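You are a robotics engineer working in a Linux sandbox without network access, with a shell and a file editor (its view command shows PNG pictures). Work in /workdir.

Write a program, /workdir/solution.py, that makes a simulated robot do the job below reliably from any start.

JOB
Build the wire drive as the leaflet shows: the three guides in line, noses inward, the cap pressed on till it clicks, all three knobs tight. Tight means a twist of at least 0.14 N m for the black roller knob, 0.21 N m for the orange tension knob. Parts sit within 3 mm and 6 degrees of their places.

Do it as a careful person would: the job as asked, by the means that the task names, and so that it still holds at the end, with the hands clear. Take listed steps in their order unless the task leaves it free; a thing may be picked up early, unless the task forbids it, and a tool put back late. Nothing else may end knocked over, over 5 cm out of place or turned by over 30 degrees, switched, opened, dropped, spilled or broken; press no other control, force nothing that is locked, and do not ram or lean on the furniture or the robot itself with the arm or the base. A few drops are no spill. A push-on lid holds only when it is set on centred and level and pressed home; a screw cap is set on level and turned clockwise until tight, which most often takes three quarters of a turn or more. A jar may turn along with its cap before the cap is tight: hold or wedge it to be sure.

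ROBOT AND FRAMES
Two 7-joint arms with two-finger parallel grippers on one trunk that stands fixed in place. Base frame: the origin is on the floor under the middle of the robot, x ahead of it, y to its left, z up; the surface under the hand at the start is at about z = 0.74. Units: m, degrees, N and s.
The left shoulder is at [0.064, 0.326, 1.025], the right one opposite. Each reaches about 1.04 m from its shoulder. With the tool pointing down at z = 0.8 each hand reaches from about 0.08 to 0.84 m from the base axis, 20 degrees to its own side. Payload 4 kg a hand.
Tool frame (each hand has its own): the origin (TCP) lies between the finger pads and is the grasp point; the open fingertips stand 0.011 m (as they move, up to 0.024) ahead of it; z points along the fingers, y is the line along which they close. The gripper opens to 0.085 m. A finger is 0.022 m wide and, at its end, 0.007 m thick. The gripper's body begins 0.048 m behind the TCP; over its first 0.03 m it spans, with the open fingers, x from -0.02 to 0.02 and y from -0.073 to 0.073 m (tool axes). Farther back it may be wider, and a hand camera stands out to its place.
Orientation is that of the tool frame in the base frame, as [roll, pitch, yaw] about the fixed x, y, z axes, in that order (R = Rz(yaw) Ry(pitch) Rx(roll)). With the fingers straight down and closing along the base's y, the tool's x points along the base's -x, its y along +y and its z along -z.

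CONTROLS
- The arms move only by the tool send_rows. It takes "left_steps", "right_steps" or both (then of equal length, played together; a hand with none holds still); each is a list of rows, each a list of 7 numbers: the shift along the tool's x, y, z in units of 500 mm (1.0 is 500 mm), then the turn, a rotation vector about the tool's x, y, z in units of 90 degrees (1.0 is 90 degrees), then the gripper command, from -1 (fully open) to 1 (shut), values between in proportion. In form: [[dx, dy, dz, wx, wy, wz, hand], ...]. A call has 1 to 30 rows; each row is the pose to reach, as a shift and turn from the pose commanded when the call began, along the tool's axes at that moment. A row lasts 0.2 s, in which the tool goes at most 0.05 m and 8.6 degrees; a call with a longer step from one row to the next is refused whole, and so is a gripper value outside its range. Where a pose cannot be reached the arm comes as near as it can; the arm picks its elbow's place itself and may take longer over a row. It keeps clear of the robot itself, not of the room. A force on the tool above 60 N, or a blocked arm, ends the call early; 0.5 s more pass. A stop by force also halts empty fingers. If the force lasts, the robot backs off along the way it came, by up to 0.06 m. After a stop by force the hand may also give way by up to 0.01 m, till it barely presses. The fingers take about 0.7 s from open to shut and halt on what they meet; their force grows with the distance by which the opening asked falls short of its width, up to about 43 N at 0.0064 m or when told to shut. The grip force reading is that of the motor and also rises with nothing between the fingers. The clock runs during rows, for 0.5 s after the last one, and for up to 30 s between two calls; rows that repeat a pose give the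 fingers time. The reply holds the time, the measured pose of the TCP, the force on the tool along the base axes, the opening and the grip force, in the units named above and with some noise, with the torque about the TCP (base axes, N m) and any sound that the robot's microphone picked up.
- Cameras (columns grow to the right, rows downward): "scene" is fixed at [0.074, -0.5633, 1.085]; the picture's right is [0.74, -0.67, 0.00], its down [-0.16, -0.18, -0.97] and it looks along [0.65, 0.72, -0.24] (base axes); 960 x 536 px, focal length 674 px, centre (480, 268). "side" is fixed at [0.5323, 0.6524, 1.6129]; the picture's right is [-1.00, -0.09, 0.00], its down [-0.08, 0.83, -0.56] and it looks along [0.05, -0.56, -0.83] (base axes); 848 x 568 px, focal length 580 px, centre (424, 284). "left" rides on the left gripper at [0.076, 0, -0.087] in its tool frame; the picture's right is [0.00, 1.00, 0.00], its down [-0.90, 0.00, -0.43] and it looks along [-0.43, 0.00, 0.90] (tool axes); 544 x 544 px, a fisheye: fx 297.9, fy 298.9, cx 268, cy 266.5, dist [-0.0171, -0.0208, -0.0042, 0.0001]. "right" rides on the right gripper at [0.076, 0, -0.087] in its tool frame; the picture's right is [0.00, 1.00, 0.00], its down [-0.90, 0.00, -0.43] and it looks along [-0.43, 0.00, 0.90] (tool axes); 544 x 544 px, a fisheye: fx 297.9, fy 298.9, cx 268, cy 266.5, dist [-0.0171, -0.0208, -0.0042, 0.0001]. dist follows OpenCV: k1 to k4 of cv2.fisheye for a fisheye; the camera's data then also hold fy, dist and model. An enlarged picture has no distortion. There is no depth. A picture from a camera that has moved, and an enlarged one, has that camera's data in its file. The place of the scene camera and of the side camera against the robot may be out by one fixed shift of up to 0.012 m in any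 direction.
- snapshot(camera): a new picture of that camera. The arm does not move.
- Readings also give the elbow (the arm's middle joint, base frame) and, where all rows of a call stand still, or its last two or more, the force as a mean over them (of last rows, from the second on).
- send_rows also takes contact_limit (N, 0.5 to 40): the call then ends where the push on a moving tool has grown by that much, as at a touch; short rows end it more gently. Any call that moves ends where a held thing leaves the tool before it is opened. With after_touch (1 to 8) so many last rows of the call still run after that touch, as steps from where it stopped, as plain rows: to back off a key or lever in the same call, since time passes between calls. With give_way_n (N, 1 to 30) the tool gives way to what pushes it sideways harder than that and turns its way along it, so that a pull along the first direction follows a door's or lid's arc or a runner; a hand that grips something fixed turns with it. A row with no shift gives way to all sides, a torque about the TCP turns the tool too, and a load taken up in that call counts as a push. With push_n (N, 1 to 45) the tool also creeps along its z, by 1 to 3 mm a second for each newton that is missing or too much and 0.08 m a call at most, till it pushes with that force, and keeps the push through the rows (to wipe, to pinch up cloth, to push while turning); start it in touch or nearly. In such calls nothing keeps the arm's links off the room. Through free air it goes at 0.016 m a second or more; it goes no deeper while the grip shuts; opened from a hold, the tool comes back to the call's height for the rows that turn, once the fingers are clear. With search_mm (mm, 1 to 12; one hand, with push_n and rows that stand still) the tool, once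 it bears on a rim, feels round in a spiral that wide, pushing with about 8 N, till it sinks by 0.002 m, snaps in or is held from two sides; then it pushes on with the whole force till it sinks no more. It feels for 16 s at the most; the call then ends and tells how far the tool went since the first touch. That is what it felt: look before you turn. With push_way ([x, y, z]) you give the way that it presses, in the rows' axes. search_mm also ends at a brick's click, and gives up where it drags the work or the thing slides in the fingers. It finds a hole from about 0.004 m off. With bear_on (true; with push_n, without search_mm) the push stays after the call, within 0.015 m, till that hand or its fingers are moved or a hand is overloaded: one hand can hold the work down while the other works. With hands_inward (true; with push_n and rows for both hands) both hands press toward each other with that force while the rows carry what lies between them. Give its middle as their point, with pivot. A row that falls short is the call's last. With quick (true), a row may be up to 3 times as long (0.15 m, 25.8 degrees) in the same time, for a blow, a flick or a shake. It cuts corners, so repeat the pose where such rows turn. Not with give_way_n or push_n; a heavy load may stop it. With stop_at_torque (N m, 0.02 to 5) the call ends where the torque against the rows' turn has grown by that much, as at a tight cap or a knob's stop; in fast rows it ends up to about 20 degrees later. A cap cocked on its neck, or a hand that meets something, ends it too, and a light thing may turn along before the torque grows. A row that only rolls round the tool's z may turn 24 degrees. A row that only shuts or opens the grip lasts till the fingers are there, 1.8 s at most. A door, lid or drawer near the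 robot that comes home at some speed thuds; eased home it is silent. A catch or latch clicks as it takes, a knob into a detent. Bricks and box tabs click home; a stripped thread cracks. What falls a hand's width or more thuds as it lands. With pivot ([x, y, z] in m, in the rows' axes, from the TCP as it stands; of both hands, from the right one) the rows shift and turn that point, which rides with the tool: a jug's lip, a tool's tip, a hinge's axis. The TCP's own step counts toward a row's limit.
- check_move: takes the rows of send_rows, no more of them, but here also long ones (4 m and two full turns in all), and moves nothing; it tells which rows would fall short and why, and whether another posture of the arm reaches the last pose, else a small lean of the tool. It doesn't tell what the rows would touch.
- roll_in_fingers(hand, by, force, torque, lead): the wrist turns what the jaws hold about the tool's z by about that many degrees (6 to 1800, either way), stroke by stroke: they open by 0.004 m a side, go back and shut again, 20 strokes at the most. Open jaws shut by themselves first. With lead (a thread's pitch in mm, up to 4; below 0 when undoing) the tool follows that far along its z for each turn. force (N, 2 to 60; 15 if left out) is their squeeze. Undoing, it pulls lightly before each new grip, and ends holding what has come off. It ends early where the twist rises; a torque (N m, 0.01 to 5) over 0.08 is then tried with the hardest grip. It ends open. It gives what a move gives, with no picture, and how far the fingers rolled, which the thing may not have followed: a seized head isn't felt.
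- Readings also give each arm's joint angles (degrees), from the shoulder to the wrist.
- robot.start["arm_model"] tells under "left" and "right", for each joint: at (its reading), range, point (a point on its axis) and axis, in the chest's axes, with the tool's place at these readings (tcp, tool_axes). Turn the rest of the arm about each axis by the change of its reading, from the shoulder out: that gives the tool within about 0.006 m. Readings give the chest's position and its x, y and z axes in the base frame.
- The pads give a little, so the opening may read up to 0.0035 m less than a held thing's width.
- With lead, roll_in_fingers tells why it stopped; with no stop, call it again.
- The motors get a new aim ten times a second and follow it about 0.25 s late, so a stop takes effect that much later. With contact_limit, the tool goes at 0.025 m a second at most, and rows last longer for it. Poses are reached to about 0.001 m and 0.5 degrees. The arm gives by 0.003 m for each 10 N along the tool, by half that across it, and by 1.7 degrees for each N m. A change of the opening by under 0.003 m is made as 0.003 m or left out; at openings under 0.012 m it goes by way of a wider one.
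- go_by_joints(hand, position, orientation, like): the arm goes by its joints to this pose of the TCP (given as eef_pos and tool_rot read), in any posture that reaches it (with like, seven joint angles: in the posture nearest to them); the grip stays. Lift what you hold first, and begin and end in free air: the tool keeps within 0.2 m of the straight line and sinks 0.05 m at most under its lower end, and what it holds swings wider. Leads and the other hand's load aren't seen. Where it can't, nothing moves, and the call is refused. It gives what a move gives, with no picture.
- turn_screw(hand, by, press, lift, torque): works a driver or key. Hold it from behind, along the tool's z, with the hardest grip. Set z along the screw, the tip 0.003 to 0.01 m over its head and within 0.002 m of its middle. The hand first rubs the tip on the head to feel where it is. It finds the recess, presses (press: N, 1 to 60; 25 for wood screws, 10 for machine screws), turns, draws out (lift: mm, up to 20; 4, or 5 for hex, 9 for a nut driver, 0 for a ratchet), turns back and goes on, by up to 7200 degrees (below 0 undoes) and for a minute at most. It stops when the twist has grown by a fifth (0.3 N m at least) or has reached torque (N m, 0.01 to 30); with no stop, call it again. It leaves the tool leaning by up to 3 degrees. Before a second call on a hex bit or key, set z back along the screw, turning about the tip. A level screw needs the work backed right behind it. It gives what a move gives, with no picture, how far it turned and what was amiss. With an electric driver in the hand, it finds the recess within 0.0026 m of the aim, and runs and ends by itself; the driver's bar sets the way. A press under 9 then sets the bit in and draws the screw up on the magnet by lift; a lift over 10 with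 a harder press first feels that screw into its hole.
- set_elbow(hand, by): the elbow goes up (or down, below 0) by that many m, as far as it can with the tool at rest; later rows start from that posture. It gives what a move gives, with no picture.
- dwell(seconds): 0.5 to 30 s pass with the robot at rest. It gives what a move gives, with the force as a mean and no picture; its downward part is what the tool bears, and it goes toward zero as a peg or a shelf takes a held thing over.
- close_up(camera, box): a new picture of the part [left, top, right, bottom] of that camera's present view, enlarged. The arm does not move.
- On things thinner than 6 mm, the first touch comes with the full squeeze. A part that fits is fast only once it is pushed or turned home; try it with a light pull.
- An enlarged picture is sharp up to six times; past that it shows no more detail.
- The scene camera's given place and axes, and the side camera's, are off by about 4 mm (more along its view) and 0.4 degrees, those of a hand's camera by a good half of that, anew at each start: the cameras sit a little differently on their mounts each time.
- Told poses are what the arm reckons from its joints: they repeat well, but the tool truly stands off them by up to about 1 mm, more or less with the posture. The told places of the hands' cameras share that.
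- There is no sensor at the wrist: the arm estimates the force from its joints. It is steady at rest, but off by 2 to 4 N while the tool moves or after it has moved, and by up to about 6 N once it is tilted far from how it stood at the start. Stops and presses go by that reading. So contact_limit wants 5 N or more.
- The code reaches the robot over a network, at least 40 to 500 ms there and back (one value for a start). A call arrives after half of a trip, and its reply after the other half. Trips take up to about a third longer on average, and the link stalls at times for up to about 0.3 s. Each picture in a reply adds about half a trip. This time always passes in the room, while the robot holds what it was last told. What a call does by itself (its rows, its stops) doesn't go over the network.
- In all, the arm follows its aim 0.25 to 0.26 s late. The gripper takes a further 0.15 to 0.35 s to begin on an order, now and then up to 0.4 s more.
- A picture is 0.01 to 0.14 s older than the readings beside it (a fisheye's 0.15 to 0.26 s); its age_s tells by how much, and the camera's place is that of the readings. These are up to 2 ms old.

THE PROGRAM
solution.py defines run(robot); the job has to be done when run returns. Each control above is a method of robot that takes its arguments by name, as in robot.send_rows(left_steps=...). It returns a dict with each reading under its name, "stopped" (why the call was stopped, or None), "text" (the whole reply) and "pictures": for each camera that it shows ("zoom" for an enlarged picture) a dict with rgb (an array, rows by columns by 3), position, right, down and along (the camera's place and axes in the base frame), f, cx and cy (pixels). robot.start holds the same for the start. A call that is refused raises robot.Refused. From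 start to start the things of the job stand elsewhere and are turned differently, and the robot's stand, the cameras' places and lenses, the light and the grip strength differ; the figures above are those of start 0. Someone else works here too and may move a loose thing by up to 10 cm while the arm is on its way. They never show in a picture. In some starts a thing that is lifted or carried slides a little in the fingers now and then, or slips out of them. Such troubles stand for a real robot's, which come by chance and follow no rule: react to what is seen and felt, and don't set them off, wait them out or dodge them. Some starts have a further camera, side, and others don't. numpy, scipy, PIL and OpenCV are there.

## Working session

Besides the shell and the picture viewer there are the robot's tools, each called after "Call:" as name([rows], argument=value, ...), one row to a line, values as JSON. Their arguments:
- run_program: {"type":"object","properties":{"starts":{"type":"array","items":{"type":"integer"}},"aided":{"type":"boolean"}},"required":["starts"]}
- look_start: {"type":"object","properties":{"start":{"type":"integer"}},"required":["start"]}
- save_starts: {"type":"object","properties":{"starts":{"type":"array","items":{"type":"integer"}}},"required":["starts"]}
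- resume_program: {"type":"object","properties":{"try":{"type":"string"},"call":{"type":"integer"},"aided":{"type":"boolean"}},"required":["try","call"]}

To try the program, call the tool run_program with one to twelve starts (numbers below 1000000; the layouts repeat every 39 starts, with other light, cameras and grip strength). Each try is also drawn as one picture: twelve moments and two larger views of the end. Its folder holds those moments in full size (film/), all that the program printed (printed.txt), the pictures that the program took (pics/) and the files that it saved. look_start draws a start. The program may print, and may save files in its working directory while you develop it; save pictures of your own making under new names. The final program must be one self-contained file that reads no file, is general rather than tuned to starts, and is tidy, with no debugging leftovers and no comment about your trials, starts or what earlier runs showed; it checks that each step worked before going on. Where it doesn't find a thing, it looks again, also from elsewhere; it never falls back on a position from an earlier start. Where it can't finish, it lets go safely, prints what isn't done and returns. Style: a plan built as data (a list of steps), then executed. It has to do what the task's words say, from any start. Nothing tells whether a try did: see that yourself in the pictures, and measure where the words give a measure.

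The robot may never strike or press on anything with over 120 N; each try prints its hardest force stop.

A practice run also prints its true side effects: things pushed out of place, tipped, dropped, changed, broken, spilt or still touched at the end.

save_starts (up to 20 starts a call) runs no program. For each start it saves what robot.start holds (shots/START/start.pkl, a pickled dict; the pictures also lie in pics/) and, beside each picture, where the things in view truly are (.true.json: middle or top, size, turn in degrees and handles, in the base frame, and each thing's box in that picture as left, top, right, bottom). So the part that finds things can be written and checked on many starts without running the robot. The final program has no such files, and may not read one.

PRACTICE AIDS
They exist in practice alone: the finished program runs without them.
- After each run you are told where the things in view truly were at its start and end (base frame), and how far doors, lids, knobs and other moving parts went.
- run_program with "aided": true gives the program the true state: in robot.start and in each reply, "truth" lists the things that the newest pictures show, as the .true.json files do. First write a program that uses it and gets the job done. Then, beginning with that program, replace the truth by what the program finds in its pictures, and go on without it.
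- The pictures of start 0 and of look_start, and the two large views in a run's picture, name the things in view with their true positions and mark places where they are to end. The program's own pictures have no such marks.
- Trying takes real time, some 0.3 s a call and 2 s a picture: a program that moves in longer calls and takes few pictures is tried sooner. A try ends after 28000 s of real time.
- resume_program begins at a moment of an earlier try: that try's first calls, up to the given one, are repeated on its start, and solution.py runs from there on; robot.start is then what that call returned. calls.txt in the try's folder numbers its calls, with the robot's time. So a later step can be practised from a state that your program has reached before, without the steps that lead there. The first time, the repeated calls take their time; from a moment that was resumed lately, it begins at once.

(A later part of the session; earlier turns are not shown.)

Call:
run_program(starts=[0,1,2,6,12,15,16,19], aided=true)

```text
start 0: the program ran to its end; ended at 650 s after 400 calls; force stops 0; side effects: wf tension on the floor; wf gear1 was dropped, not set down; wf bridge was dropped, not set down; wf outlet was dropped, not set down; wf gear0 was dropped, not set down; picture: runs/017_start0/film.png
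truly, at the start (base frame, m): wire drive base middle [0.666, -0.014, 0.798], turned -94.0 degrees; brass pinion middle [0.51, 0.032, 0.745], turned -146.0 degrees; white centre guide middle [0.775, 0.318, 0.755], turned 168.0 degrees; black drive gear middle [0.541, 0.387, 0.751], turned 64.0 degrees; grooved feed roller middle [0.693, 0.194, 0.746], turned -167.0 degrees; geared pressure roller middle [0.526, -0.102, 0.751], turned 46.0 degrees; black drive gear middle [0.795, 0.182, 0.751], turned 169.0 degrees; grooved feed roller middle [0.893, 0.295, 0.746], turned 134.0 degrees; geared pressure roller middle [0.84, -0.114, 0.751], turned -112.0 degrees; blue inlet guide middle [0.501, 0.085, 0.756], turned 28.0 degrees; brass outlet guide middle [0.452, 0.139, 0.756], turned 155.0 degrees; red pressure bridge middle [0.603, 0.158, 0.75], turned 50.0 degrees; yellow shaft cap middle [0.728, 0.335, 0.748], turned -28.0 degrees; black roller knob middle [0.558, 0.271, 0.751], turned 37.0 degrees; black roller knob middle [0.695, 0.464, 0.751], turned 161.0 degrees; orange tension knob middle [0.521, -0.233, 0.757], turned -10.0 degrees
truly, at the end (base frame, m): wire drive base middle [0.666, -0.014, 0.798], turned -94.0 degrees; brass pinion middle [0.64, -0.062, 0.823], turned -167.0 degrees; white centre guide middle [0.683, -0.094, 0.825], turned -159.0 degrees; black drive gear middle [0.473, -0.184, 0.751], turned 97.0 degrees; grooved feed roller middle [0.693, 0.194, 0.746], turned -167.0 degrees; geared pressure roller middle [0.526, -0.102, 0.751], turned 46.0 degrees; black drive gear middle [0.542, 0.159, 0.751], turned -107.0 degrees; grooved feed roller middle [0.893, 0.295, 0.746], turned 134.0 degrees; geared pressure roller middle [0.84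, -0.114, 0.751], turned -112.0 degrees; blue inlet guide middle [0.545, 0.24, 0.749], turned 50.0 degrees; brass outlet guide middle [0.622, 0.041, 0.756], turned 22.0 degrees; red pressure bridge middle [0.527, 0.117, 0.75], turned 40.0 degrees; yellow shaft cap middle [0.506, 0.005, 0.749], turned 98.0 degrees; black roller knob middle [0.559, 0.272, 0.751], turned 37.0 degrees; black roller knob middle [0.695, 0.464, 0.751], turned 161.0 degrees; orange tension knob middle [0.373, 0.341, 0.014], turned -57.0 degrees
rass pinion B 0; entre guide B 90; w shaft cap T 88;  drive gear T 0; black drive gear the left hand does not get to its pose
grooved feed roller the left hand fell short on its way
grooved feed roller the left hand fell short on its way
black roller knob the left hand fell short on its way
black roller knob the left hand fell short on its way
geared pressure roller the left hand fell short on its way
geared pressure roller the left hand fell short on its way
blue inlet guide gone
brass outlet guide gone
red pressure bridge gone
orange tension knob the left hand does not get to its pose

start 1: the program ran to its end; ended at 900 s after 502 calls; force stops 0; side effects: wf gear0 on the floor; wf press0 on the floor; wf outlet was dropped, not set down; wf press0 was dropped, not set down; wf roll1 was dropped, not set down; picture: runs/017_start1/film.png
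truly, at the start (base frame, m): wire drive base middle [0.59, 0.067, 0.798], turned -9.0 degrees; brass pinion middle [0.434, -0.009, 0.745], turned -13.0 degrees; white centre guide middle [0.51, 0.21, 0.755], turned -89.0 degrees; black drive gear middle [0.458, 0.211, 0.751], turned 54.0 degrees; grooved feed roller middle [0.659, 0.434, 0.746], turned 111.0 degrees; geared pressure roller middle [0.627, -0.061, 0.751], turned 49.0 degrees; black drive gear middle [0.8, 0.476, 0.751], turned -143.0 degrees; grooved feed roller middle [0.482, 0.408, 0.746], turned 145.0 degrees; geared pressure roller middle [0.648, -0.2, 0.751], turned -164.0 degrees; blue inlet guide middle [0.484, -0.089, 0.756], turned 118.0 degrees; brass outlet guide middle [0.533, -0.077, 0.756], turned 122.0 degrees; red pressure bridge middle [0.553, -0.183, 0.75], turned -126.0 degrees; yellow shaft cap middle [0.621, 0.569, 0.748], turned 2.0 degrees; black roller knob middle [0.607, 0.256, 0.751], turned -173.0 degrees; black roller knob middle [0.571, 0.184, 0.751], turned -81.0 degrees; orange tension knob middle [0.424, -0.115, 0.757], turned 6.0 degrees
truly, at the end (base frame, m): wire drive base middle [0.59, 0.067, 0.798], turned -9.0 degrees; brass pinion middle [0.584, 0.029, 0.823], turned -23.0 degrees; white centre guide middle [0.589, 0.065, 0.833], turned -30.0 degrees; black drive gear middle [0.238, 0.095, 0.014], turned 51.0 degrees; grooved feed roller middle [0.584, 0.097, 0.835], turned -40.0 degrees; geared pressure roller middle [0.289, 0.194, 0.011], turned 112.0 degrees; black drive gear middle [0.61, 0.064, 0.837], turned 107.0 degrees; grooved feed roller middle [0.508, -0.193, 0.752], turned 105.0 degrees; geared pressure roller middle [0.648, -0.2, 0.751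], turned -164.0 degrees; blue inlet guide middle [0.546, 0.288, 0.749], turned 125.0 degrees; brass outlet guide middle [0.523, 0.219, 0.749], turned -44.0 degrees; red pressure bridge middle [0.554, -0.183, 0.75], turned -126.0 degrees; yellow shaft cap middle [0.584, 0.029, 0.837], turned -47.0 degrees; black roller knob middle [0.549, 0.195, 0.753], turned 1.0 degrees; black roller knob middle [0.573, 0.184, 0.751], turned -82.0 degrees; orange tension knob middle [0.823, 0.089, 0.754], turned 173.0 degrees
 drive gear T 128;  drive gear B 90; feed roller B 138; feed roller T 161; black roller knob the left hand fell short on its way
black roller knob the hand met something on its way down
geared pressure roller the left hand does not get to its pose
geared pressure roller the left hand fell short on its way
blue inlet guide the left hand fell short on its way
brass outlet guide the left hand fell short on its way
red pressure bridge the left hand fell short on its way
orange tension knob the left hand does not get to its pose

start 2: the program ran to its end; ended at 710 s after 502 calls; force stops 0; side effects: none; picture: runs/017_start2/film.png
truly, at the start (base frame, m): wire drive base middle [0.594, 0.091, 0.798], turned 77.0 degrees; brass pinion middle [0.571, 0.241, 0.745], turned 169.0 degrees; white centre guide middle [0.416, 0.127, 0.755], turned 93.0 degrees; black drive gear middle [0.418, 0.493, 0.751], turned 57.0 degrees; grooved feed roller middle [0.454, 0.408, 0.746], turned -130.0 degrees; geared pressure roller middle [0.605, -0.259, 0.751], turned -75.0 degrees; black drive gear middle [0.545, 0.4, 0.751], turned 53.0 degrees; grooved feed roller middle [0.748, 0.181, 0.746], turned 101.0 degrees; geared pressure roller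 middle [0.608, -0.074, 0.751], turned 143.0 degrees; blue inlet guide middle [0.603, -0.187, 0.756], turned -68.0 degrees; brass outlet guide middle [0.808, -0.189, 0.756], turned -28.0 degrees; red pressure bridge middle [0.424, 0.047, 0.75], turned -20.0 degrees; yellow shaft cap middle [0.416, 0.266, 0.748], turned -135.0 degrees; black roller knob middle [0.5, 0.479, 0.751], turned 80.0 degrees; black roller knob middle [0.718, 0.53, 0.751], turned 170.0 degrees; orange tension knob middle [0.71, -0.106, 0.757], turned -153.0 degrees
truly, at the end (base frame, m): wire drive base middle [0.594, 0.091, 0.798], turned 77.0 degrees; brass pinion middle [0.632, 0.082, 0.823], turned 155.0 degrees; white centre guide middle [0.596, 0.091, 0.833], turned 68.0 degrees; black drive gear middle [0.609, 0.057, 0.829], turned 4.0 degrees; grooved feed roller middle [0.58, 0.172, 0.824], turned 167.0 degrees; geared pressure roller middle [0.417, -0.127, 0.751], turned -51.0 degrees; black drive gear middle [0.623, 0.116, 0.829], turned 23.0 degrees; grooved feed roller middle [0.593, 0.09, 0.829], turned 31.0 degrees; geared pressure roller middle [0.631, -0.197, 0.751], turned 45.0 degrees; blue inlet guide middle [0.591, -0.228, 0.751], turned -130.0 degrees; brass outlet guide middle [0.808, -0.189, 0.756], turned -28.0 degrees; red pressure bridge middle [0.654, -0.11, 0.75], turned 111.0 degrees; yellow shaft cap middle [0.631, 0.083, 0.837], turned -148.0 degrees; black roller knob middle [0.481, -0.209, 0.751], turned -57.0 degrees; black roller knob middle [0.599, 0.139, 0.834], turned -52.0 degrees; orange tension knob middle [0.714, -0.104, 0.757], turned -147.0 degrees
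seat: it is not in line
feed roller B 180; feed roller B 163; roller knob B 157; roller knob T 180; sure roller T 0; geared pressure roller the right hand fell short on its way
blue inlet guide the right hand fell short on its way
brass outlet guide the right hand fell short on its way
red pressure bridge the right hand fell short on its way
orange tension knob the right hand fell short on its way

start 6: the program ran to its end; ended at 712 s after 531 calls; force stops 0; side effects: none; picture: runs/017_start6/film.png
truly, at the start (base frame, m): wire drive base middle [0.645, 0.135, 0.798], turned 13.0 degrees; brass pinion middle [0.433, 0.382, 0.745], turned 2.0 degrees; white centre guide middle [0.688, 0.532, 0.755], turned 43.0 degrees; black drive gear middle [0.677, 0.428, 0.751], turned -125.0 degrees; grooved feed roller middle [0.516, 0.47, 0.746], turned -134.0 degrees; geared pressure roller middle [0.39, 0.049, 0.751], turned -95.0 degrees; black drive gear middle [0.455, 0.276, 0.751], turned -106.0 degrees; grooved feed roller middle [0.742, 0.603, 0.746], turned 81.0 degrees; geared pressure roller middle [0.547, -0.157, 0.751], turned -165.0 degrees; blue inlet guide middle [0.465, -0.089, 0.756], turned 64.0 degrees; brass outlet guide middle [0.529, -0.236, 0.756], turned 113.0 degrees; red pressure bridge middle [0.385, 0.175, 0.75], turned 4.0 degrees; yellow shaft cap middle [0.563, 0.336, 0.748], turned 95.0 degrees; black roller knob middle [0.636, 0.362, 0.751], turned -168.0 degrees; black roller knob middle [0.637, 0.271, 0.751], turned -138.0 degrees; orange tension knob middle [0.392, -0.09, 0.757], turned 158.0 degrees
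truly, at the end (base frame, m): wire drive base middle [0.645, 0.135, 0.798], turned 13.0 degrees; brass pinion middle [0.654, 0.097, 0.823], turned -39.0 degrees; white centre guide middle [0.646, 0.132, 0.833], turned 9.0 degrees; black drive gear middle [0.68, 0.119, 0.829], turned -149.0 degrees; grooved feed roller middle [0.621, 0.106, 0.834], turned -160.0 degrees; geared pressure roller middle [0.45, -0.176, 0.76], turned -54.0 degrees; black drive gear middle [0.621, 0.106, 0.829], turned -122.0 degrees; grooved feed roller middle [0.68, 0.119, 0.834], turned -86.0 degrees; geared pressure roller middle [0.623, 0.133, 0.857], turned -126.0 degrees; blue inlet guide middle [0.58, -0.049, 0.756], turned -163.0 degrees; brass outlet guide middle [0.529, -0.236, 0.756], turned 113.0 degrees; red pressure bridge middle [0.447, 0.024, 0.75], turned 5.0 degrees; yellow shaft cap middle [0.654, 0.097, 0.837], turned 76.0 degrees; black roller knob middle [0.656, 0.116, 0.851], turned -143.0 degrees; black roller knob middle [0.597, 0.131, 0.834], turned -60.0 degrees; orange tension knob middle [0.166, 0.03, 0.063], turned 167.0 degrees
roller knob B 75; roller knob B 71; sure roller B 22; geared pressure roller the right hand does not get to its pose
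blue inlet guide the right hand fell short on its way
brass outlet guide the right hand fell short on its way
red pressure bridge the right hand fell short on its way
orange tension knob the right hand does not get to its pose

start 12: the program ran to its end; ended at 676 s after 482 calls; force stops 0; side effects: none; picture: runs/017_start12/film.png
truly, at the start (base frame, m): wire drive base middle [0.426, -0.069, 0.798], turned -11.0 degrees; brass pinion middle [0.473, 0.372, 0.745], turned -24.0 degrees; white centre guide middle [0.334, 0.355, 0.755], turned 54.0 degrees; black drive gear middle [0.442, 0.134, 0.751], turned 41.0 degrees; grooved feed roller middle [0.339, 0.116, 0.746], turned 132.0 degrees; geared pressure roller middle [0.52, -0.224, 0.751], turned 149.0 degrees; black drive gear middle [0.619, 0.173, 0.751], turned 26.0 degrees; grooved feed roller middle [0.763, 0.278, 0.746], turned 29.0 degrees; geared pressure roller middle [0.625, -0.138, 0.751], turned 80.0 degrees; blue inlet guide middle [0.336, -0.25, 0.756], turned -147.0 degrees; brass outlet guide middle [0.648, -0.269, 0.756], turned 0.0 degrees; red pressure bridge middle [0.647, -0.012, 0.75], turned 92.0 degrees; yellow shaft cap middle [0.607, 0.265, 0.748], turned -85.0 degrees; black roller knob middle [0.529, 0.227, 0.751], turned -168.0 degrees; black roller knob middle [0.447, 0.073, 0.751], turned 56.0 degrees; orange tension knob middle [0.626, -0.332, 0.757], turned -141.0 degrees
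truly, at the end (base frame, m): wire drive base middle [0.426, -0.069, 0.798], turned -11.0 degrees; brass pinion middle [0.419, -0.107, 0.823], turned -63.0 degrees; white centre guide middle [0.425, -0.072, 0.833], turned -13.0 degrees; black drive gear middle [0.451, -0.097, 0.829], turned 25.0 degrees; grooved feed roller middle [0.393, -0.085, 0.834], turned 151.0 degrees; geared pressure roller middle [0.462, -0.25, 0.751], turned 149.0 degrees; black drive gear middle [0.393, -0.086, 0.829], turned 7.0 degrees; grooved feed roller middle [0.451, -0.097, 0.834], turned -62.0 degrees; geared pressure roller middle [0.446, -0.071, 0.86], turned 25.0 degrees; blue inlet guide middle [0.426, -0.298, 0.749], turned -177.0 degrees; brass outlet guide middle [0.449, 0.143, 0.749], turned 16.0 degrees; red pressure bridge middle [0.383, 0.121, 0.75], turned 88.0 degrees; yellow shaft cap middle [0.419, -0.107, 0.837], turned -126.0 degrees; black roller knob middle [0.392, -0.085, 0.858], turned 88.0 degrees; black roller knob middle [0.451, -0.097, 0.858], turned -3.0 degrees; orange tension knob middle [0.626, -0.332, 0.757], turned -141.0 degrees
geared pressure roller the fingers did not close on it as they should
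sure roller B 86; inlet guide T 90; utlet guide T 90; red pressure bridge the left hand does not get to its pose
orange tension knob the left hand was stopped in row 13 (left hand): the arm was blocked (forearm on something outside); the commanded pose is now the measured one

start 15: the program ran to its end; ended at 973 s after 546 calls; force stops 0; side effects: none; picture: runs/017_start15/film.png
truly, at the start (base frame, m): wire drive base middle [0.529, -0.006, 0.798], turned -89.0 degrees; brass pinion middle [0.68, 0.09, 0.745], turned 89.0 degrees; white centre guide middle [0.334, 0.348, 0.755], turned 51.0 degrees; black drive gear middle [0.523, 0.148, 0.751], turned 97.0 degrees; grooved feed roller middle [0.634, 0.195, 0.746], turned 44.0 degrees; geared pressure roller middle [0.673, -0.315, 0.751], turned -28.0 degrees; black drive gear middle [0.366, -0.047, 0.751], turned -7.0 degrees; grooved feed roller middle [0.404, 0.291, 0.746], turned -112.0 degrees; geared pressure roller middle [0.568, -0.198, 0.751], turned -112.0 degrees; blue inlet guide middle [0.337, -0.148, 0.756], turned -165.0 degrees; brass outlet guide middle [0.394, 0.016, 0.756], turned -79.0 degrees; red pressure bridge middle [0.674, 0.011, 0.75], turned 82.0 degrees; yellow shaft cap middle [0.374, -0.099, 0.748], turned -103.0 degrees; black roller knob middle [0.628, 0.296, 0.751], turned 127.0 degrees; black roller knob middle [0.528, 0.227, 0.751], turned 12.0 degrees; orange tension knob middle [0.704, -0.251, 0.757], turned 121.0 degrees
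truly, at the end (base frame, m): wire drive base middle [0.529, -0.006, 0.798], turned -89.0 degrees; brass pinion middle [0.491, -0.007, 0.823], turned 104.0 degrees; white centre guide middle [0.527, -0.006, 0.833], turned 93.0 degrees; black drive gear middle [0.506, 0.024, 0.829], turned 82.0 degrees; grooved feed roller middle [0.507, 0.024, 0.834], turned -135.0 degrees; geared pressure roller middle [0.546, 0.024, 0.829], turned -98.0 degrees; black drive gear middle [0.507, -0.036, 0.829], turned 29.0 degrees; grooved feed roller middle [0.507, -0.036, 0.834], turned 156.0 degrees; geared pressure roller middle [0.548, -0.036, 0.829], turned -115.0 degrees; blue inlet guide middle [0.633, -0.015, 0.749], turned -47.0 degrees; brass outlet guide middle [0.538, -0.046, 0.849], turned -3.0 degrees; red pressure bridge middle [0.635, -0.162, 0.746], turned -108.0 degrees; yellow shaft cap middle [0.49, -0.007, 0.837], turned -91.0 degrees; black roller knob middle [0.506, 0.024, 0.858], turned -101.0 degrees; black roller knob middle [0.507, -0.036, 0.858], turned -170.0 degrees; orange tension knob middle [0.59, -0.004, 0.757], turned 158.0 degrees
seat: it is not where it was
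inlet guide T 70; utlet guide B 90; sure bridge T 163; ension knob T 180;

start 16: the program ran to its end; ended at 748 s after 551 calls; force stops 0; side effects: none; picture: runs/017_start16/film.png
truly, at the start (base frame, m): wire drive base middle [0.551, 0.126, 0.798], turned 120.0 degrees; brass pinion middle [0.446, 0.585, 0.745], turned 100.0 degrees; white centre guide middle [0.422, 0.367, 0.755], turned -10.0 degrees; black drive gear middle [0.433, 0.449, 0.751], turned -152.0 degrees; grooved feed roller middle [0.77, 0.253, 0.746], turned -152.0 degrees; geared pressure roller middle [0.379, -0.074, 0.751], turned 166.0 degrees; black drive gear middle [0.528, 0.408, 0.751], turned -43.0 degrees; grooved feed roller middle [0.694, 0.559, 0.746], turned -142.0 degrees; geared pressure roller middle [0.571, -0.259, 0.751], turned 121.0 degrees; blue inlet guide middle [0.506, -0.059, 0.756], turned -45.0 degrees; brass outlet guide middle [0.383, 0.158, 0.756], turned 28.0 degrees; red pressure bridge middle [0.441, -0.323, 0.75], turned 95.0 degrees; yellow shaft cap middle [0.414, 0.01, 0.748], turned -47.0 degrees; black roller knob middle [0.611, 0.348, 0.751], turned 20.0 degrees; black roller knob middle [0.483, 0.327, 0.751], turned 177.0 degrees; orange tension knob middle [0.37, -0.183, 0.757], turned -18.0 degrees
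truly, at the end (base frame, m): wire drive base middle [0.551, 0.126, 0.798], turned 120.0 degrees; brass pinion middle [0.585, 0.146, 0.823], turned 30.0 degrees; white centre guide middle [0.553, 0.127, 0.833], turned -58.0 degrees; black drive gear middle [0.556, 0.164, 0.829], turned 174.0 degrees; grooved feed roller middle [0.556, 0.164, 0.834], turned 54.0 degrees; geared pressure roller middle [0.551, 0.092, 0.829], turned -125.0 degrees; black drive gear middle [0.586, 0.112, 0.829], turned -79.0 degrees; grooved feed roller middle [0.586, 0.112, 0.834], turned 154.0 degrees; geared pressure roller middle [0.521, 0.144, 0.829], turned -141.0 degrees; blue inlet guide middle [0.585, 0.073, 0.834], turned 119.0 degrees; brass outlet guide middle [0.522, 0.182, 0.834], turned -61.0 degrees; red pressure bridge middle [0.453, -0.018, 0.746], turned 108.0 degrees; yellow shaft cap middle [0.584, 0.146, 0.837], turned -30.0 degrees; black roller knob middle [0.556, 0.164, 0.858], turned -99.0 degrees; black roller knob middle [0.585, 0.112, 0.858], turned -146.0 degrees; orange tension knob middle [0.562, 0.098, 0.857], turned 10.0 degrees
seat: it is not where it was
seat: it has slid in the fingers
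seat: the left hand was stopped in row 5 (left hand): the held thing left the tool; the commanded pose is now the measured one
red pressure bridge the right hand was stopped in row 14 (right hand): the held thing left the tool; the commanded pose is now the measured one
ension knob B 0;

start 19: the program ran to its end; ended at 913 s after 558 calls; force stops 0; side effects: wf press1 was dropped, not set down; wf press0 was dropped, not set down; wf roll0 was dropped, not set down; wf bridge was dropped, not set down; wf roll1 was dropped, not set down; wf gear0 was dropped, not set down; picture: runs/017_start19/film.png
truly, at the start (base frame, m): wire drive base middle [0.624, 0.187, 0.798], turned -9.0 degrees; brass pinion middle [0.599, 0.341, 0.745], turned -89.0 degrees; white centre guide middle [0.785, 0.238, 0.755], turned 56.0 degrees; black drive gear middle [0.474, 0.268, 0.751], turned 121.0 degrees; grooved feed roller middle [0.715, 0.567, 0.746], turned -57.0 degrees; geared pressure roller middle [0.412, -0.111, 0.751], turned 96.0 degrees; black drive gear middle [0.539, 0.381, 0.751], turned -24.0 degrees; grooved feed roller middle [0.674, 0.36, 0.746], turned -116.0 degrees; geared pressure roller middle [0.607, 0.056, 0.751], turned -52.0 degrees; blue inlet guide middle [0.595, -0.296, 0.756], turned -124.0 degrees; brass outlet guide middle [0.729, -0.183, 0.756], turned -132.0 degrees; red pressure bridge middle [0.537, -0.066, 0.75], turned 56.0 degrees; yellow shaft cap middle [0.472, 0.068, 0.748], turned -173.0 degrees; black roller knob middle [0.509, 0.454, 0.751], turned -7.0 degrees; black roller knob middle [0.65, 0.542, 0.751], turned 83.0 degrees; orange tension knob middle [0.497, -0.366, 0.757], turned -119.0 degrees
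truly, at the end (base frame, m): wire drive base middle [0.624, 0.187, 0.798], turned -9.0 degrees; brass pinion middle [0.618, 0.149, 0.823], turned -138.0 degrees; white centre guide middle [0.844, 0.173, 0.747], turned -97.0 degrees; black drive gear middle [0.63, -0.196, 0.751], turned 78.0 degrees; grooved feed roller middle [0.552, 0.0, 0.746], turned -93.0 degrees; geared pressure roller middle [0.826, -0.081, 0.751], turned 130.0 degrees; black drive gear middle [0.632, 0.207, 0.833], turned -84.0 degrees; grooved feed roller middle [0.503, -0.204, 0.759], turned -143.0 degrees; geared pressure roller middle [0.431, 0.295, 0.751], turned 84.0 degrees; blue inlet guide middle [0.438, -0.087, 0.749], turned 25.0 degrees; brass outlet guide middle [0.729, -0.183, 0.756], turned -132.0 degrees; red pressure bridge middle [0.455, -0.122, 0.75], turned 96.0 degrees; yellow shaft cap middle [0.665, 0.135, 0.749], turned -134.0 degrees; black roller knob middle [0.523, 0.019, 0.751], turned 79.0 degrees; black roller knob middle [0.46, 0.075, 0.751], turned 39.0 degrees; orange tension knob middle [0.497, -0.366, 0.757], turned -119.0 degrees
seat: it is not where it was
seat: the free spot is taken
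entre guide T 90; w shaft cap T 87;  drive gear B 129;  drive gear T 0; feed roller T 90; feed roller T 0; roller knob T 0; roller knob T 0; sure roller T 180; sure roller T 0; blue inlet guide the right hand fell short on its way
brass outlet guide the right hand fell short on its way
red pressure bridge the right hand fell short on its way
orange tension knob the right hand fell short on its way
```

```bash
cd /workdir && wc -l src/*.py && cat src/a_head.py src/b_shape.py src/c_parts.py
```

```text
   90 src/a_head.py
  115 src/b_shape.py
  127 src/c_parts.py
  193 src/d_view.py
  218 src/e_arm.py
   95 src/f_bench.py
   39 src/g_plan.py
  531 src/h_job.py
 1408 total
"""Builds the wire drive of the leaflet with two arms and their hand cameras.

Lengths are in mm and angles in degrees. A pose is a 4 x 4 matrix in the robot's base frame, unless its
name says otherwise. Things are found by fitting the edges of their models to enlarged pictures.
"""
from collections import namedtuple
from copy import copy
from dataclasses import dataclass, replace
from functools import lru_cache
from itertools import product

import cv2
import numpy as np
from scipy.optimize import least_squares
from scipy.spatial.transform import Rotation

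# ---------------------------------------------------------------- poses


def shift(x=0.0, y=0.0, z=0.0):
    T = np.eye(4)
    T[:3, 3] = x, y, z
    return T


def turn(x=0.0, y=0.0, z=0.0):
    T = np.eye(4)
    T[:3, :3] = Rotation.from_rotvec([x, y, z], degrees=True).as_matrix()
    return T


def inv(T):
    return np.linalg.inv(T)


def apply(T, points):
    return np.asarray(points, float) @ T[:3, :3].T + T[:3, 3]


def nudged(T, d):
    """T shifted by d[:3] and turned about its own origin by d[3:], both along the base axes."""
    N = turn(*d[3:]) @ T
    N[:3, 3] = T[:3, 3] + d[:3]
    return N


def rotvec(T):
    return Rotation.from_matrix(T[:3, :3]).as_rotvec(degrees=True)


def gap(A, B):
    """The nudge that takes A to B."""
    return np.r_[B[:3, 3] - A[:3, 3], rotvec(B @ inv(A))]


def norm(v):
    return np.linalg.norm(v, axis=-1)


def unit(v):
    return v / (norm(v)[..., None] + 1e-12)


def wrap(angle, period=360.0):
    return (angle + period / 2) % period - period / 2


def heading(T):
    return np.degrees(np.arctan2(T[1, 0], T[0, 0]))


def lean(T):
    return np.degrees(np.arccos(np.clip(T[2, 2], -1, 1)))


def level(T, z):
    """The pose stood upright at that height."""
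    return shift(T[0, 3], T[1, 3], z) @ turn(z=heading(T))


def about(point, angle):
    """The turn about the upright line through the point."""
    return shift(*point) @ turn(z=angle) @ shift(*-np.array(point))


def around(T, radius, low, high):
    """The corners of a box in the frame T."""
    return apply(T, list(product((-radius, radius), (-radius, radius), (low, high))))


# ---------------------------------------------------------------- models


class Shape:
    """A thing's edges (point and tangent) and its solids (upright cylinders and boxes), in its own frame."""

    def __init__(self, spacing=1.2):
        self.spacing = spacing
        self.curves, self.cones, self.cylinders, self.boxes = [], [], [], []

    def _line(self, a, b):
        a, b = np.array(a, float), np.array(b, float)
        n = max(1, int(norm(b - a) / self.spacing))
        along = (np.arange(n)[:, None] + 1.0) / (n + 1)
        return np.c_[a + (b - a) * along, np.tile(unit(b - a), (n, 1))]

    def _circle(self, r, z, x=0.0, y=0.0, lobes=0, depth=0.0):
        n = max(16, int(2 * np.pi * r / self.spacing))
        n = lobes * max(4, n // lobes) if lobes else n
        a = np.arange(n) * 2 * np.pi / n
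        r, dr = r - depth * (1 - np.cos(lobes * a)) / 2, -depth * lobes * np.sin(lobes * a) / 2
        c, s = np.cos(a), np.sin(a)
        return np.c_[x + r * c, y + r * s, np.full(n, z), unit(np.c_[dr * c - r * s, dr * s + r * c, np.zeros(n)])]

    def ring(self, r, z, x=0.0, y=0.0):
        self.curves.append(self._circle(r, z, x, y))
        return self

    def outline(self, corners, z):
        for a, b in zip(corners, corners[1:] + corners[:1]):
            self.curves.append(self._line((*a, z), (*b, z)))
        return self

    def rectangle(self, x0, x1, y0, y1, z):
        return self.outline([(x0, y0), (x1, y0), (x1, y1), (x0, y1)], z)

    def lathe(self, profile, x=0.0, y=0.0):
        """A turned part; the profile lists (radius, height) from the bottom up."""
        for r, z in profile:
            self.ring(r, z, x, y)
        for (r0, z0), (r1, z1) in zip(profile, profile[1:]):
            if z1 > z0:
                self.cylinders.append((x, y, min(r0, r1), z0, z1))
            if z1 > z0 + 2:
                self.cones.append(((x, y, z0), (x, y, z1), r0, r1))
        return self

    def star(self, r, z0, z1, lobes, depth):
        """A gear or a lobed grip."""
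        self.curves.append(self._circle(r, z1, lobes=lobes, depth=depth))
        self.cylinders.append((0, 0, r - depth / 2, z0, z1))
        return self

    def block(self, x0, x1, y0, y1, z0, z1):
        self.rectangle(x0, x1, y0, y1, z0).rectangle(x0, x1, y0, y1, z1)
        self.curves += [self._line((x, y, z0), (x, y, z1)) for x, y in product((x0, x1), (y0, y1))]
        return self.solid(x0, x1, y0, y1, z0, z1)

    def solid(self, *bounds):
        self.boxes.append(bounds)
        return self

    def rod(self, profile, z):
        """A round bar along x at height z; the profile lists (radius, x)."""
        for (r0, x0), (r1, x1) in zip(profile, profile[1:]):
            self.cones.append(((x0, 0, z), (x1, 0, z), r0, r1))
            r = 0.7 * min(r0, r1)
            self.solid(min(x0, x1), max(x0, x1), -r, r, z - r, z + r)
        end = self._circle(profile[-1][0], 0)
        self.curves.append(end[:, [2, 0, 1, 5, 3, 4]] + [profile[-1][1], 0, z, 0, 0, 0])
        return self

    @property
    def middle(self):
        return np.vstack(self.curves)[:, :3].mean(0)

    def edges(self, eye):
        found = list(self.curves)
        for a, b, ra, rb in self.cones:
            a, b = np.array(a, float), np.array(b, float)
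            axis = unit(b - a)
            to_eye = eye - a - axis * ((eye - a) @ axis)
            s = min(ra / (norm(to_eye) + 1e-9), 1.0)
            for side in (-1, 1):
                out = side * np.sqrt(1 - s * s) * np.cross(axis, unit(to_eye)) + s * unit(to_eye)
                found.append(self._line(a + ra * out, b + rb * out))
        return np.vstack(found)

    def hides(self, points, eye, skin=0.15):
        """Which points lie behind this thing's solids, seen from the eye."""
        d = eye - points
        d[abs(d) < 1e-9] = 1e-9
        hidden = np.zeros(len(points), bool)
        for x, y, r, z0, z1 in self.cylinders:
            q = points[:, :2] - (x, y)
            a, b = (d[:, :2] ** 2).sum(1), (q * d[:, :2]).sum(1)
            root = np.sqrt(np.maximum(b * b - a * ((q ** 2).sum(1) - (r - skin) ** 2), 0))
            t0, t1 = np.sort([(z0 + skin - points[:, 2]) / d[:, 2], (z1 - skin - points[:, 2]) / d[:, 2]], axis=0)
            hidden |= np.maximum(np.maximum((-b - root) / a, t0), 0) < np.minimum(np.minimum((root - b) / a, t1), 1)
        for box in self.boxes:
            t0, t1 = np.sort([(np.add(box[0::2], skin) - points) / d, (np.add(box[1::2], -skin) - points) / d], axis=0)
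            hidden |= np.maximum(t0.max(1), 0) < np.minimum(t1.min(1), 1)
        return hidden

    def distance(self, points):
        """How far each point is from the solids (below 0 inside)."""
        best = np.full(len(points), np.inf)
        outs = [np.c_[norm(points[:, :2] - (x, y)) - r, np.maximum(z0 - points[:, 2], points[:, 2] - z1)]
                for x, y, r, z0, z1 in self.cylinders]
        outs += [np.maximum(box[0::2] - points, points - box[1::2]) for box in self.boxes]
        for out in outs:
            best = np.minimum(best, norm(np.maximum(out, 0)) + np.minimum(out.max(1), 0))
        return best


# ---------------------------------------------------------------- the kit

TABLE = 740.0
PLATE = 78.0  # the top of the base's plate over the table


def base_shape():
    """The origin is on the plate's top in the middle of the wire's line; x runs with the wire."""
    base = Shape(1.6).rectangle(-94.1, 94.1, -64.1, 68.8, -1.3).rectangle(-70.1, -20.05, -62.2, -50.1, 0)
    base.solid(-95, 95, -65, 70, -PLATE, -3).solid(-92, 92, -62, 67, -3, 0)
    base.lathe([(3, 0), (3, 12.4), (2, 13.9)]).lathe([(5, 0), (5, 18), (3.8, 19.9)], 0, -36)
    base.lathe([(8, 0), (8, 22.5), (3.9, 22.5), (3.9, 36.8), (3, 38.5)], 0, 52)
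    for side in (-1, 1):
        base.ring(5.55, 0.15, side * 80, -52.2).ring(5.55, 0.15, side * 80, 56.9)
        base.lathe([(5, 0), (5, 20.6), (3.8, 22.5), (3, 22.5), (3, 28), (2, 29.5)], side * 30, -20)
        base.lathe([(4, 0), (4, 29.7), (2.8, 31.5)], side * 30, 20)
        x = side * 72
        base.rectangle(x - 10.3, x + 10.3, -12.2, 12.2, 8.4).rectangle(x - 7.4, x + 7.4, -9.45, 9.45, 8.4)
        base.solid(x - 10.3, x + 10.3, -12.2, 12.2, 0, 8.4)
    return base


def end_guide_shape():
    return Shape().block(-6.75, 6.75, -8.8, 8.8, 0.3, 31.9).rod([(4, 7), (4, 17), (1.8, 26)], 16)


def bridge_shape():
    corners = [(-42, -11), (42, -11), (42, 11), (12, 11), (12, 44), (-12, 44), (-12, 11), (-42, 11)]
    bridge = Shape().outline(corners, 0).outline(corners, 8).solid(-42, 42, -11, 11, 0, 8).solid(-12, 12, 0, 44, 0, 8)
    return bridge.ring(4.6, 8, -30, 0).ring(4.6, 8, 30, 0).ring(4.6, 8, 0, 32).block(-16.6, 16.6, -5.2, 5.2, 8, 19.7)


# A grip: the heading of the line of closing in the part's frame, the width there, and the heights between
# which the pads may bear on it.
Grip = namedtuple("Grip", "heading width low high")


@dataclass(eq=False)
class Kind:
    name: str
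    colour: tuple  # the log of red and of blue over green
    radius: float
    height: float
    folds: int  # it looks the same after a turn of 360 / folds degrees (0: after any turn)
    shape: Shape
    grips: list  # the best first

    @property
    def likenesses(self):
        folds = self.folds or 36
        return [turn(z=360 * k / folds) for k in range(folds)]


BASE = base_shape()
PINION = Kind(
    "brass pinion", (0.3, -0.9), 14, 10, 28,
    Shape().ring(5.3, 10).star(14.3, 0, 10, 28, 1.8), [Grip(0, 27, 2.5, 10)])
CENTRE_GUIDE = Kind(
    "white centre guide", (0.1, -0.2), 8, 30, 2,
    Shape().lathe([(7, 0), (7, 29.3)]).rod([(2, 7), (2, 10.4)], 16.3).rod([(2, -7), (2, -10.4)], 16.3),
    [Grip(90, 14, 13, 29), Grip(60, 14, 13, 29), Grip(120, 14, 13, 29), Grip(0, 14, 20.5, 29), Grip(90, 14, 23.5, 29)])
CAP = Kind(
    "yellow shaft cap", (0.2, -0.9), 9, 16, 0,
    Shape().lathe([(8.9, 0.7), (8.9, 14.5)]), [Grip(0, 18, 4, 14)])
DRIVE_GEAR = Kind(
    "black drive gear", (0.05, -0.05), 20, 22, 40,
    Shape().ring(5.3, 22).lathe([(11, 10), (11, 21), (10, 22)]).star(20.6, 0, 10, 40, 1.6), [Grip(0, 22, 12.5, 21)])
FEED_ROLLER = Kind(
    "grooved feed roller", (0.1, -0.15), 19, 12, 0,
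    Shape().ring(11.3, 11.4).ring(12, 12).lathe([(19, 0.5), (19, 11.4), (18.4, 12)]), [Grip(0, 38, 2.5, 11)])
ROLLER_KNOB = Kind(
    "black roller knob", (0.05, -0.05), 13.5, 23, 8,
    Shape().ring(3.3, 23).lathe([(13.5, 0), (13.5, 2.2)]).star(13.1, 8, 23, 8, 2.3), [Grip(22.5, 25.5, 12, 23)])
PRESSURE_ROLLER = Kind(
    "geared pressure roller", (0.1, -0.15), 20, 22, 40,
    Shape().ring(4.3, 21.4).ring(5, 22).lathe([(19, 10), (19, 21.4), (18.4, 22)]).star(20.7, 0, 10, 40, 1.5),
    [Grip(0, 38, 12.5, 21)])
INLET_GUIDE = Kind(
    "blue inlet guide", (-0.4, 0.4), 13, 32, 1, end_guide_shape(), [Grip(90, 18, 14, 32), Grip(0, 14, 22.5, 32)])
OUTLET_GUIDE = replace(INLET_GUIDE, name="brass outlet guide", colour=(0.25, -0.85))
BRIDGE = Kind(
    "red pressure bridge", (0.8, -0.2), 44, 20, 1, bridge_shape(), [Grip(90, 10.5, 10.5, 19), Grip(0, 33, 10.5, 19)])
TENSION_KNOB = Kind(
    "orange tension knob", (0.8, -0.6), 14.5, 34, 10,
    Shape().ring(4.3, 34).lathe([(8.5, 0), (8.5, 12)]).star(14.6, 12, 34, 10, 2.3), [Grip(18, 28.5, 18, 34)])

NOZZLES = np.array([(side * x, y, z) for side in (-1, 1) for x in (8, 9, 10)
                    for y, z in ((0, 18.3), (1.3, 17.7), (-1.3, 17.7))])  # the centre guide's brass
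PITCH = 1.0  # of the knobs' threads


@dataclass(eq=False)
class Place:
    kind: Kind
    seat: np.ndarray  # in the base's frame
    entry: float  # how far over the seat the part meets its post or socket
    rest: float = 0.0  # how far over the seat it stays till it is pressed or screwed home
    tight: float = 0.0  # the twist (N m) at which a knob is tight


ON_MOTOR = Place(PINION, shift(0, -36, 0), 20)
IN_MIDDLE = Place(CENTRE_GUIDE, shift(0, 0, 0), 14)
OVER_PINION = Place(CAP, shift(0, -36, 10), 10, 1.5)
GEARS = [Place(DRIVE_GEAR, shift(x, -20, 0), 29.5) for x in (-30, 30)]
FEEDS = [Place(FEED_ROLLER, shift(x, -20, 10), 19.5) for x in (-30, 30)]
KNOBS = [Place(ROLLER_KNOB, shift(x, -20, 22.5), 7, 6, 0.14) for x in (-30, 30)]
PRESSERS = [Place(PRESSURE_ROLLER, shift(x, 20, 0), 31.5) for x in (-30, 30)]
AT_INLET = Place(INLET_GUIDE, shift(-72, 0, 0), 8.5)
AT_OUTLET = Place(OUTLET_GUIDE, shift(72, 0, 0) @ turn(z=180), 8.5)
OVER_PRESSERS = Place(BRIDGE, shift(0, 20, 22.5), 16)
OVER_BRIDGE = Place(TENSION_KNOB, shift(0, 52, 30.5), 8, 6, 0.21)

PLAN = [
    ("seat", ON_MOTOR), ("seat", IN_MIDDLE),
    ("seat", OVER_PINION), ("press", OVER_PINION),
    ("seat", GEARS[0]), ("seat", GEARS[1]),
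    ("seat", FEEDS[0]), ("seat", FEEDS[1]),
    ("seat", KNOBS[0]), ("screw", KNOBS[0]), ("seat", KNOBS[1]), ("screw", KNOBS[1]),
    ("seat", PRESSERS[0]), ("seat", PRESSERS[1]),
    ("seat", AT_INLET), ("seat", AT_OUTLET), ("align", IN_MIDDLE),
    ("seat", OVER_PRESSERS),
    ("seat", OVER_BRIDGE), ("screw", OVER_BRIDGE),
]
PLACES = [place for action, place in PLAN if action == "seat"]
KINDS = list(dict.fromkeys(place.kind for place in PLACES))
```

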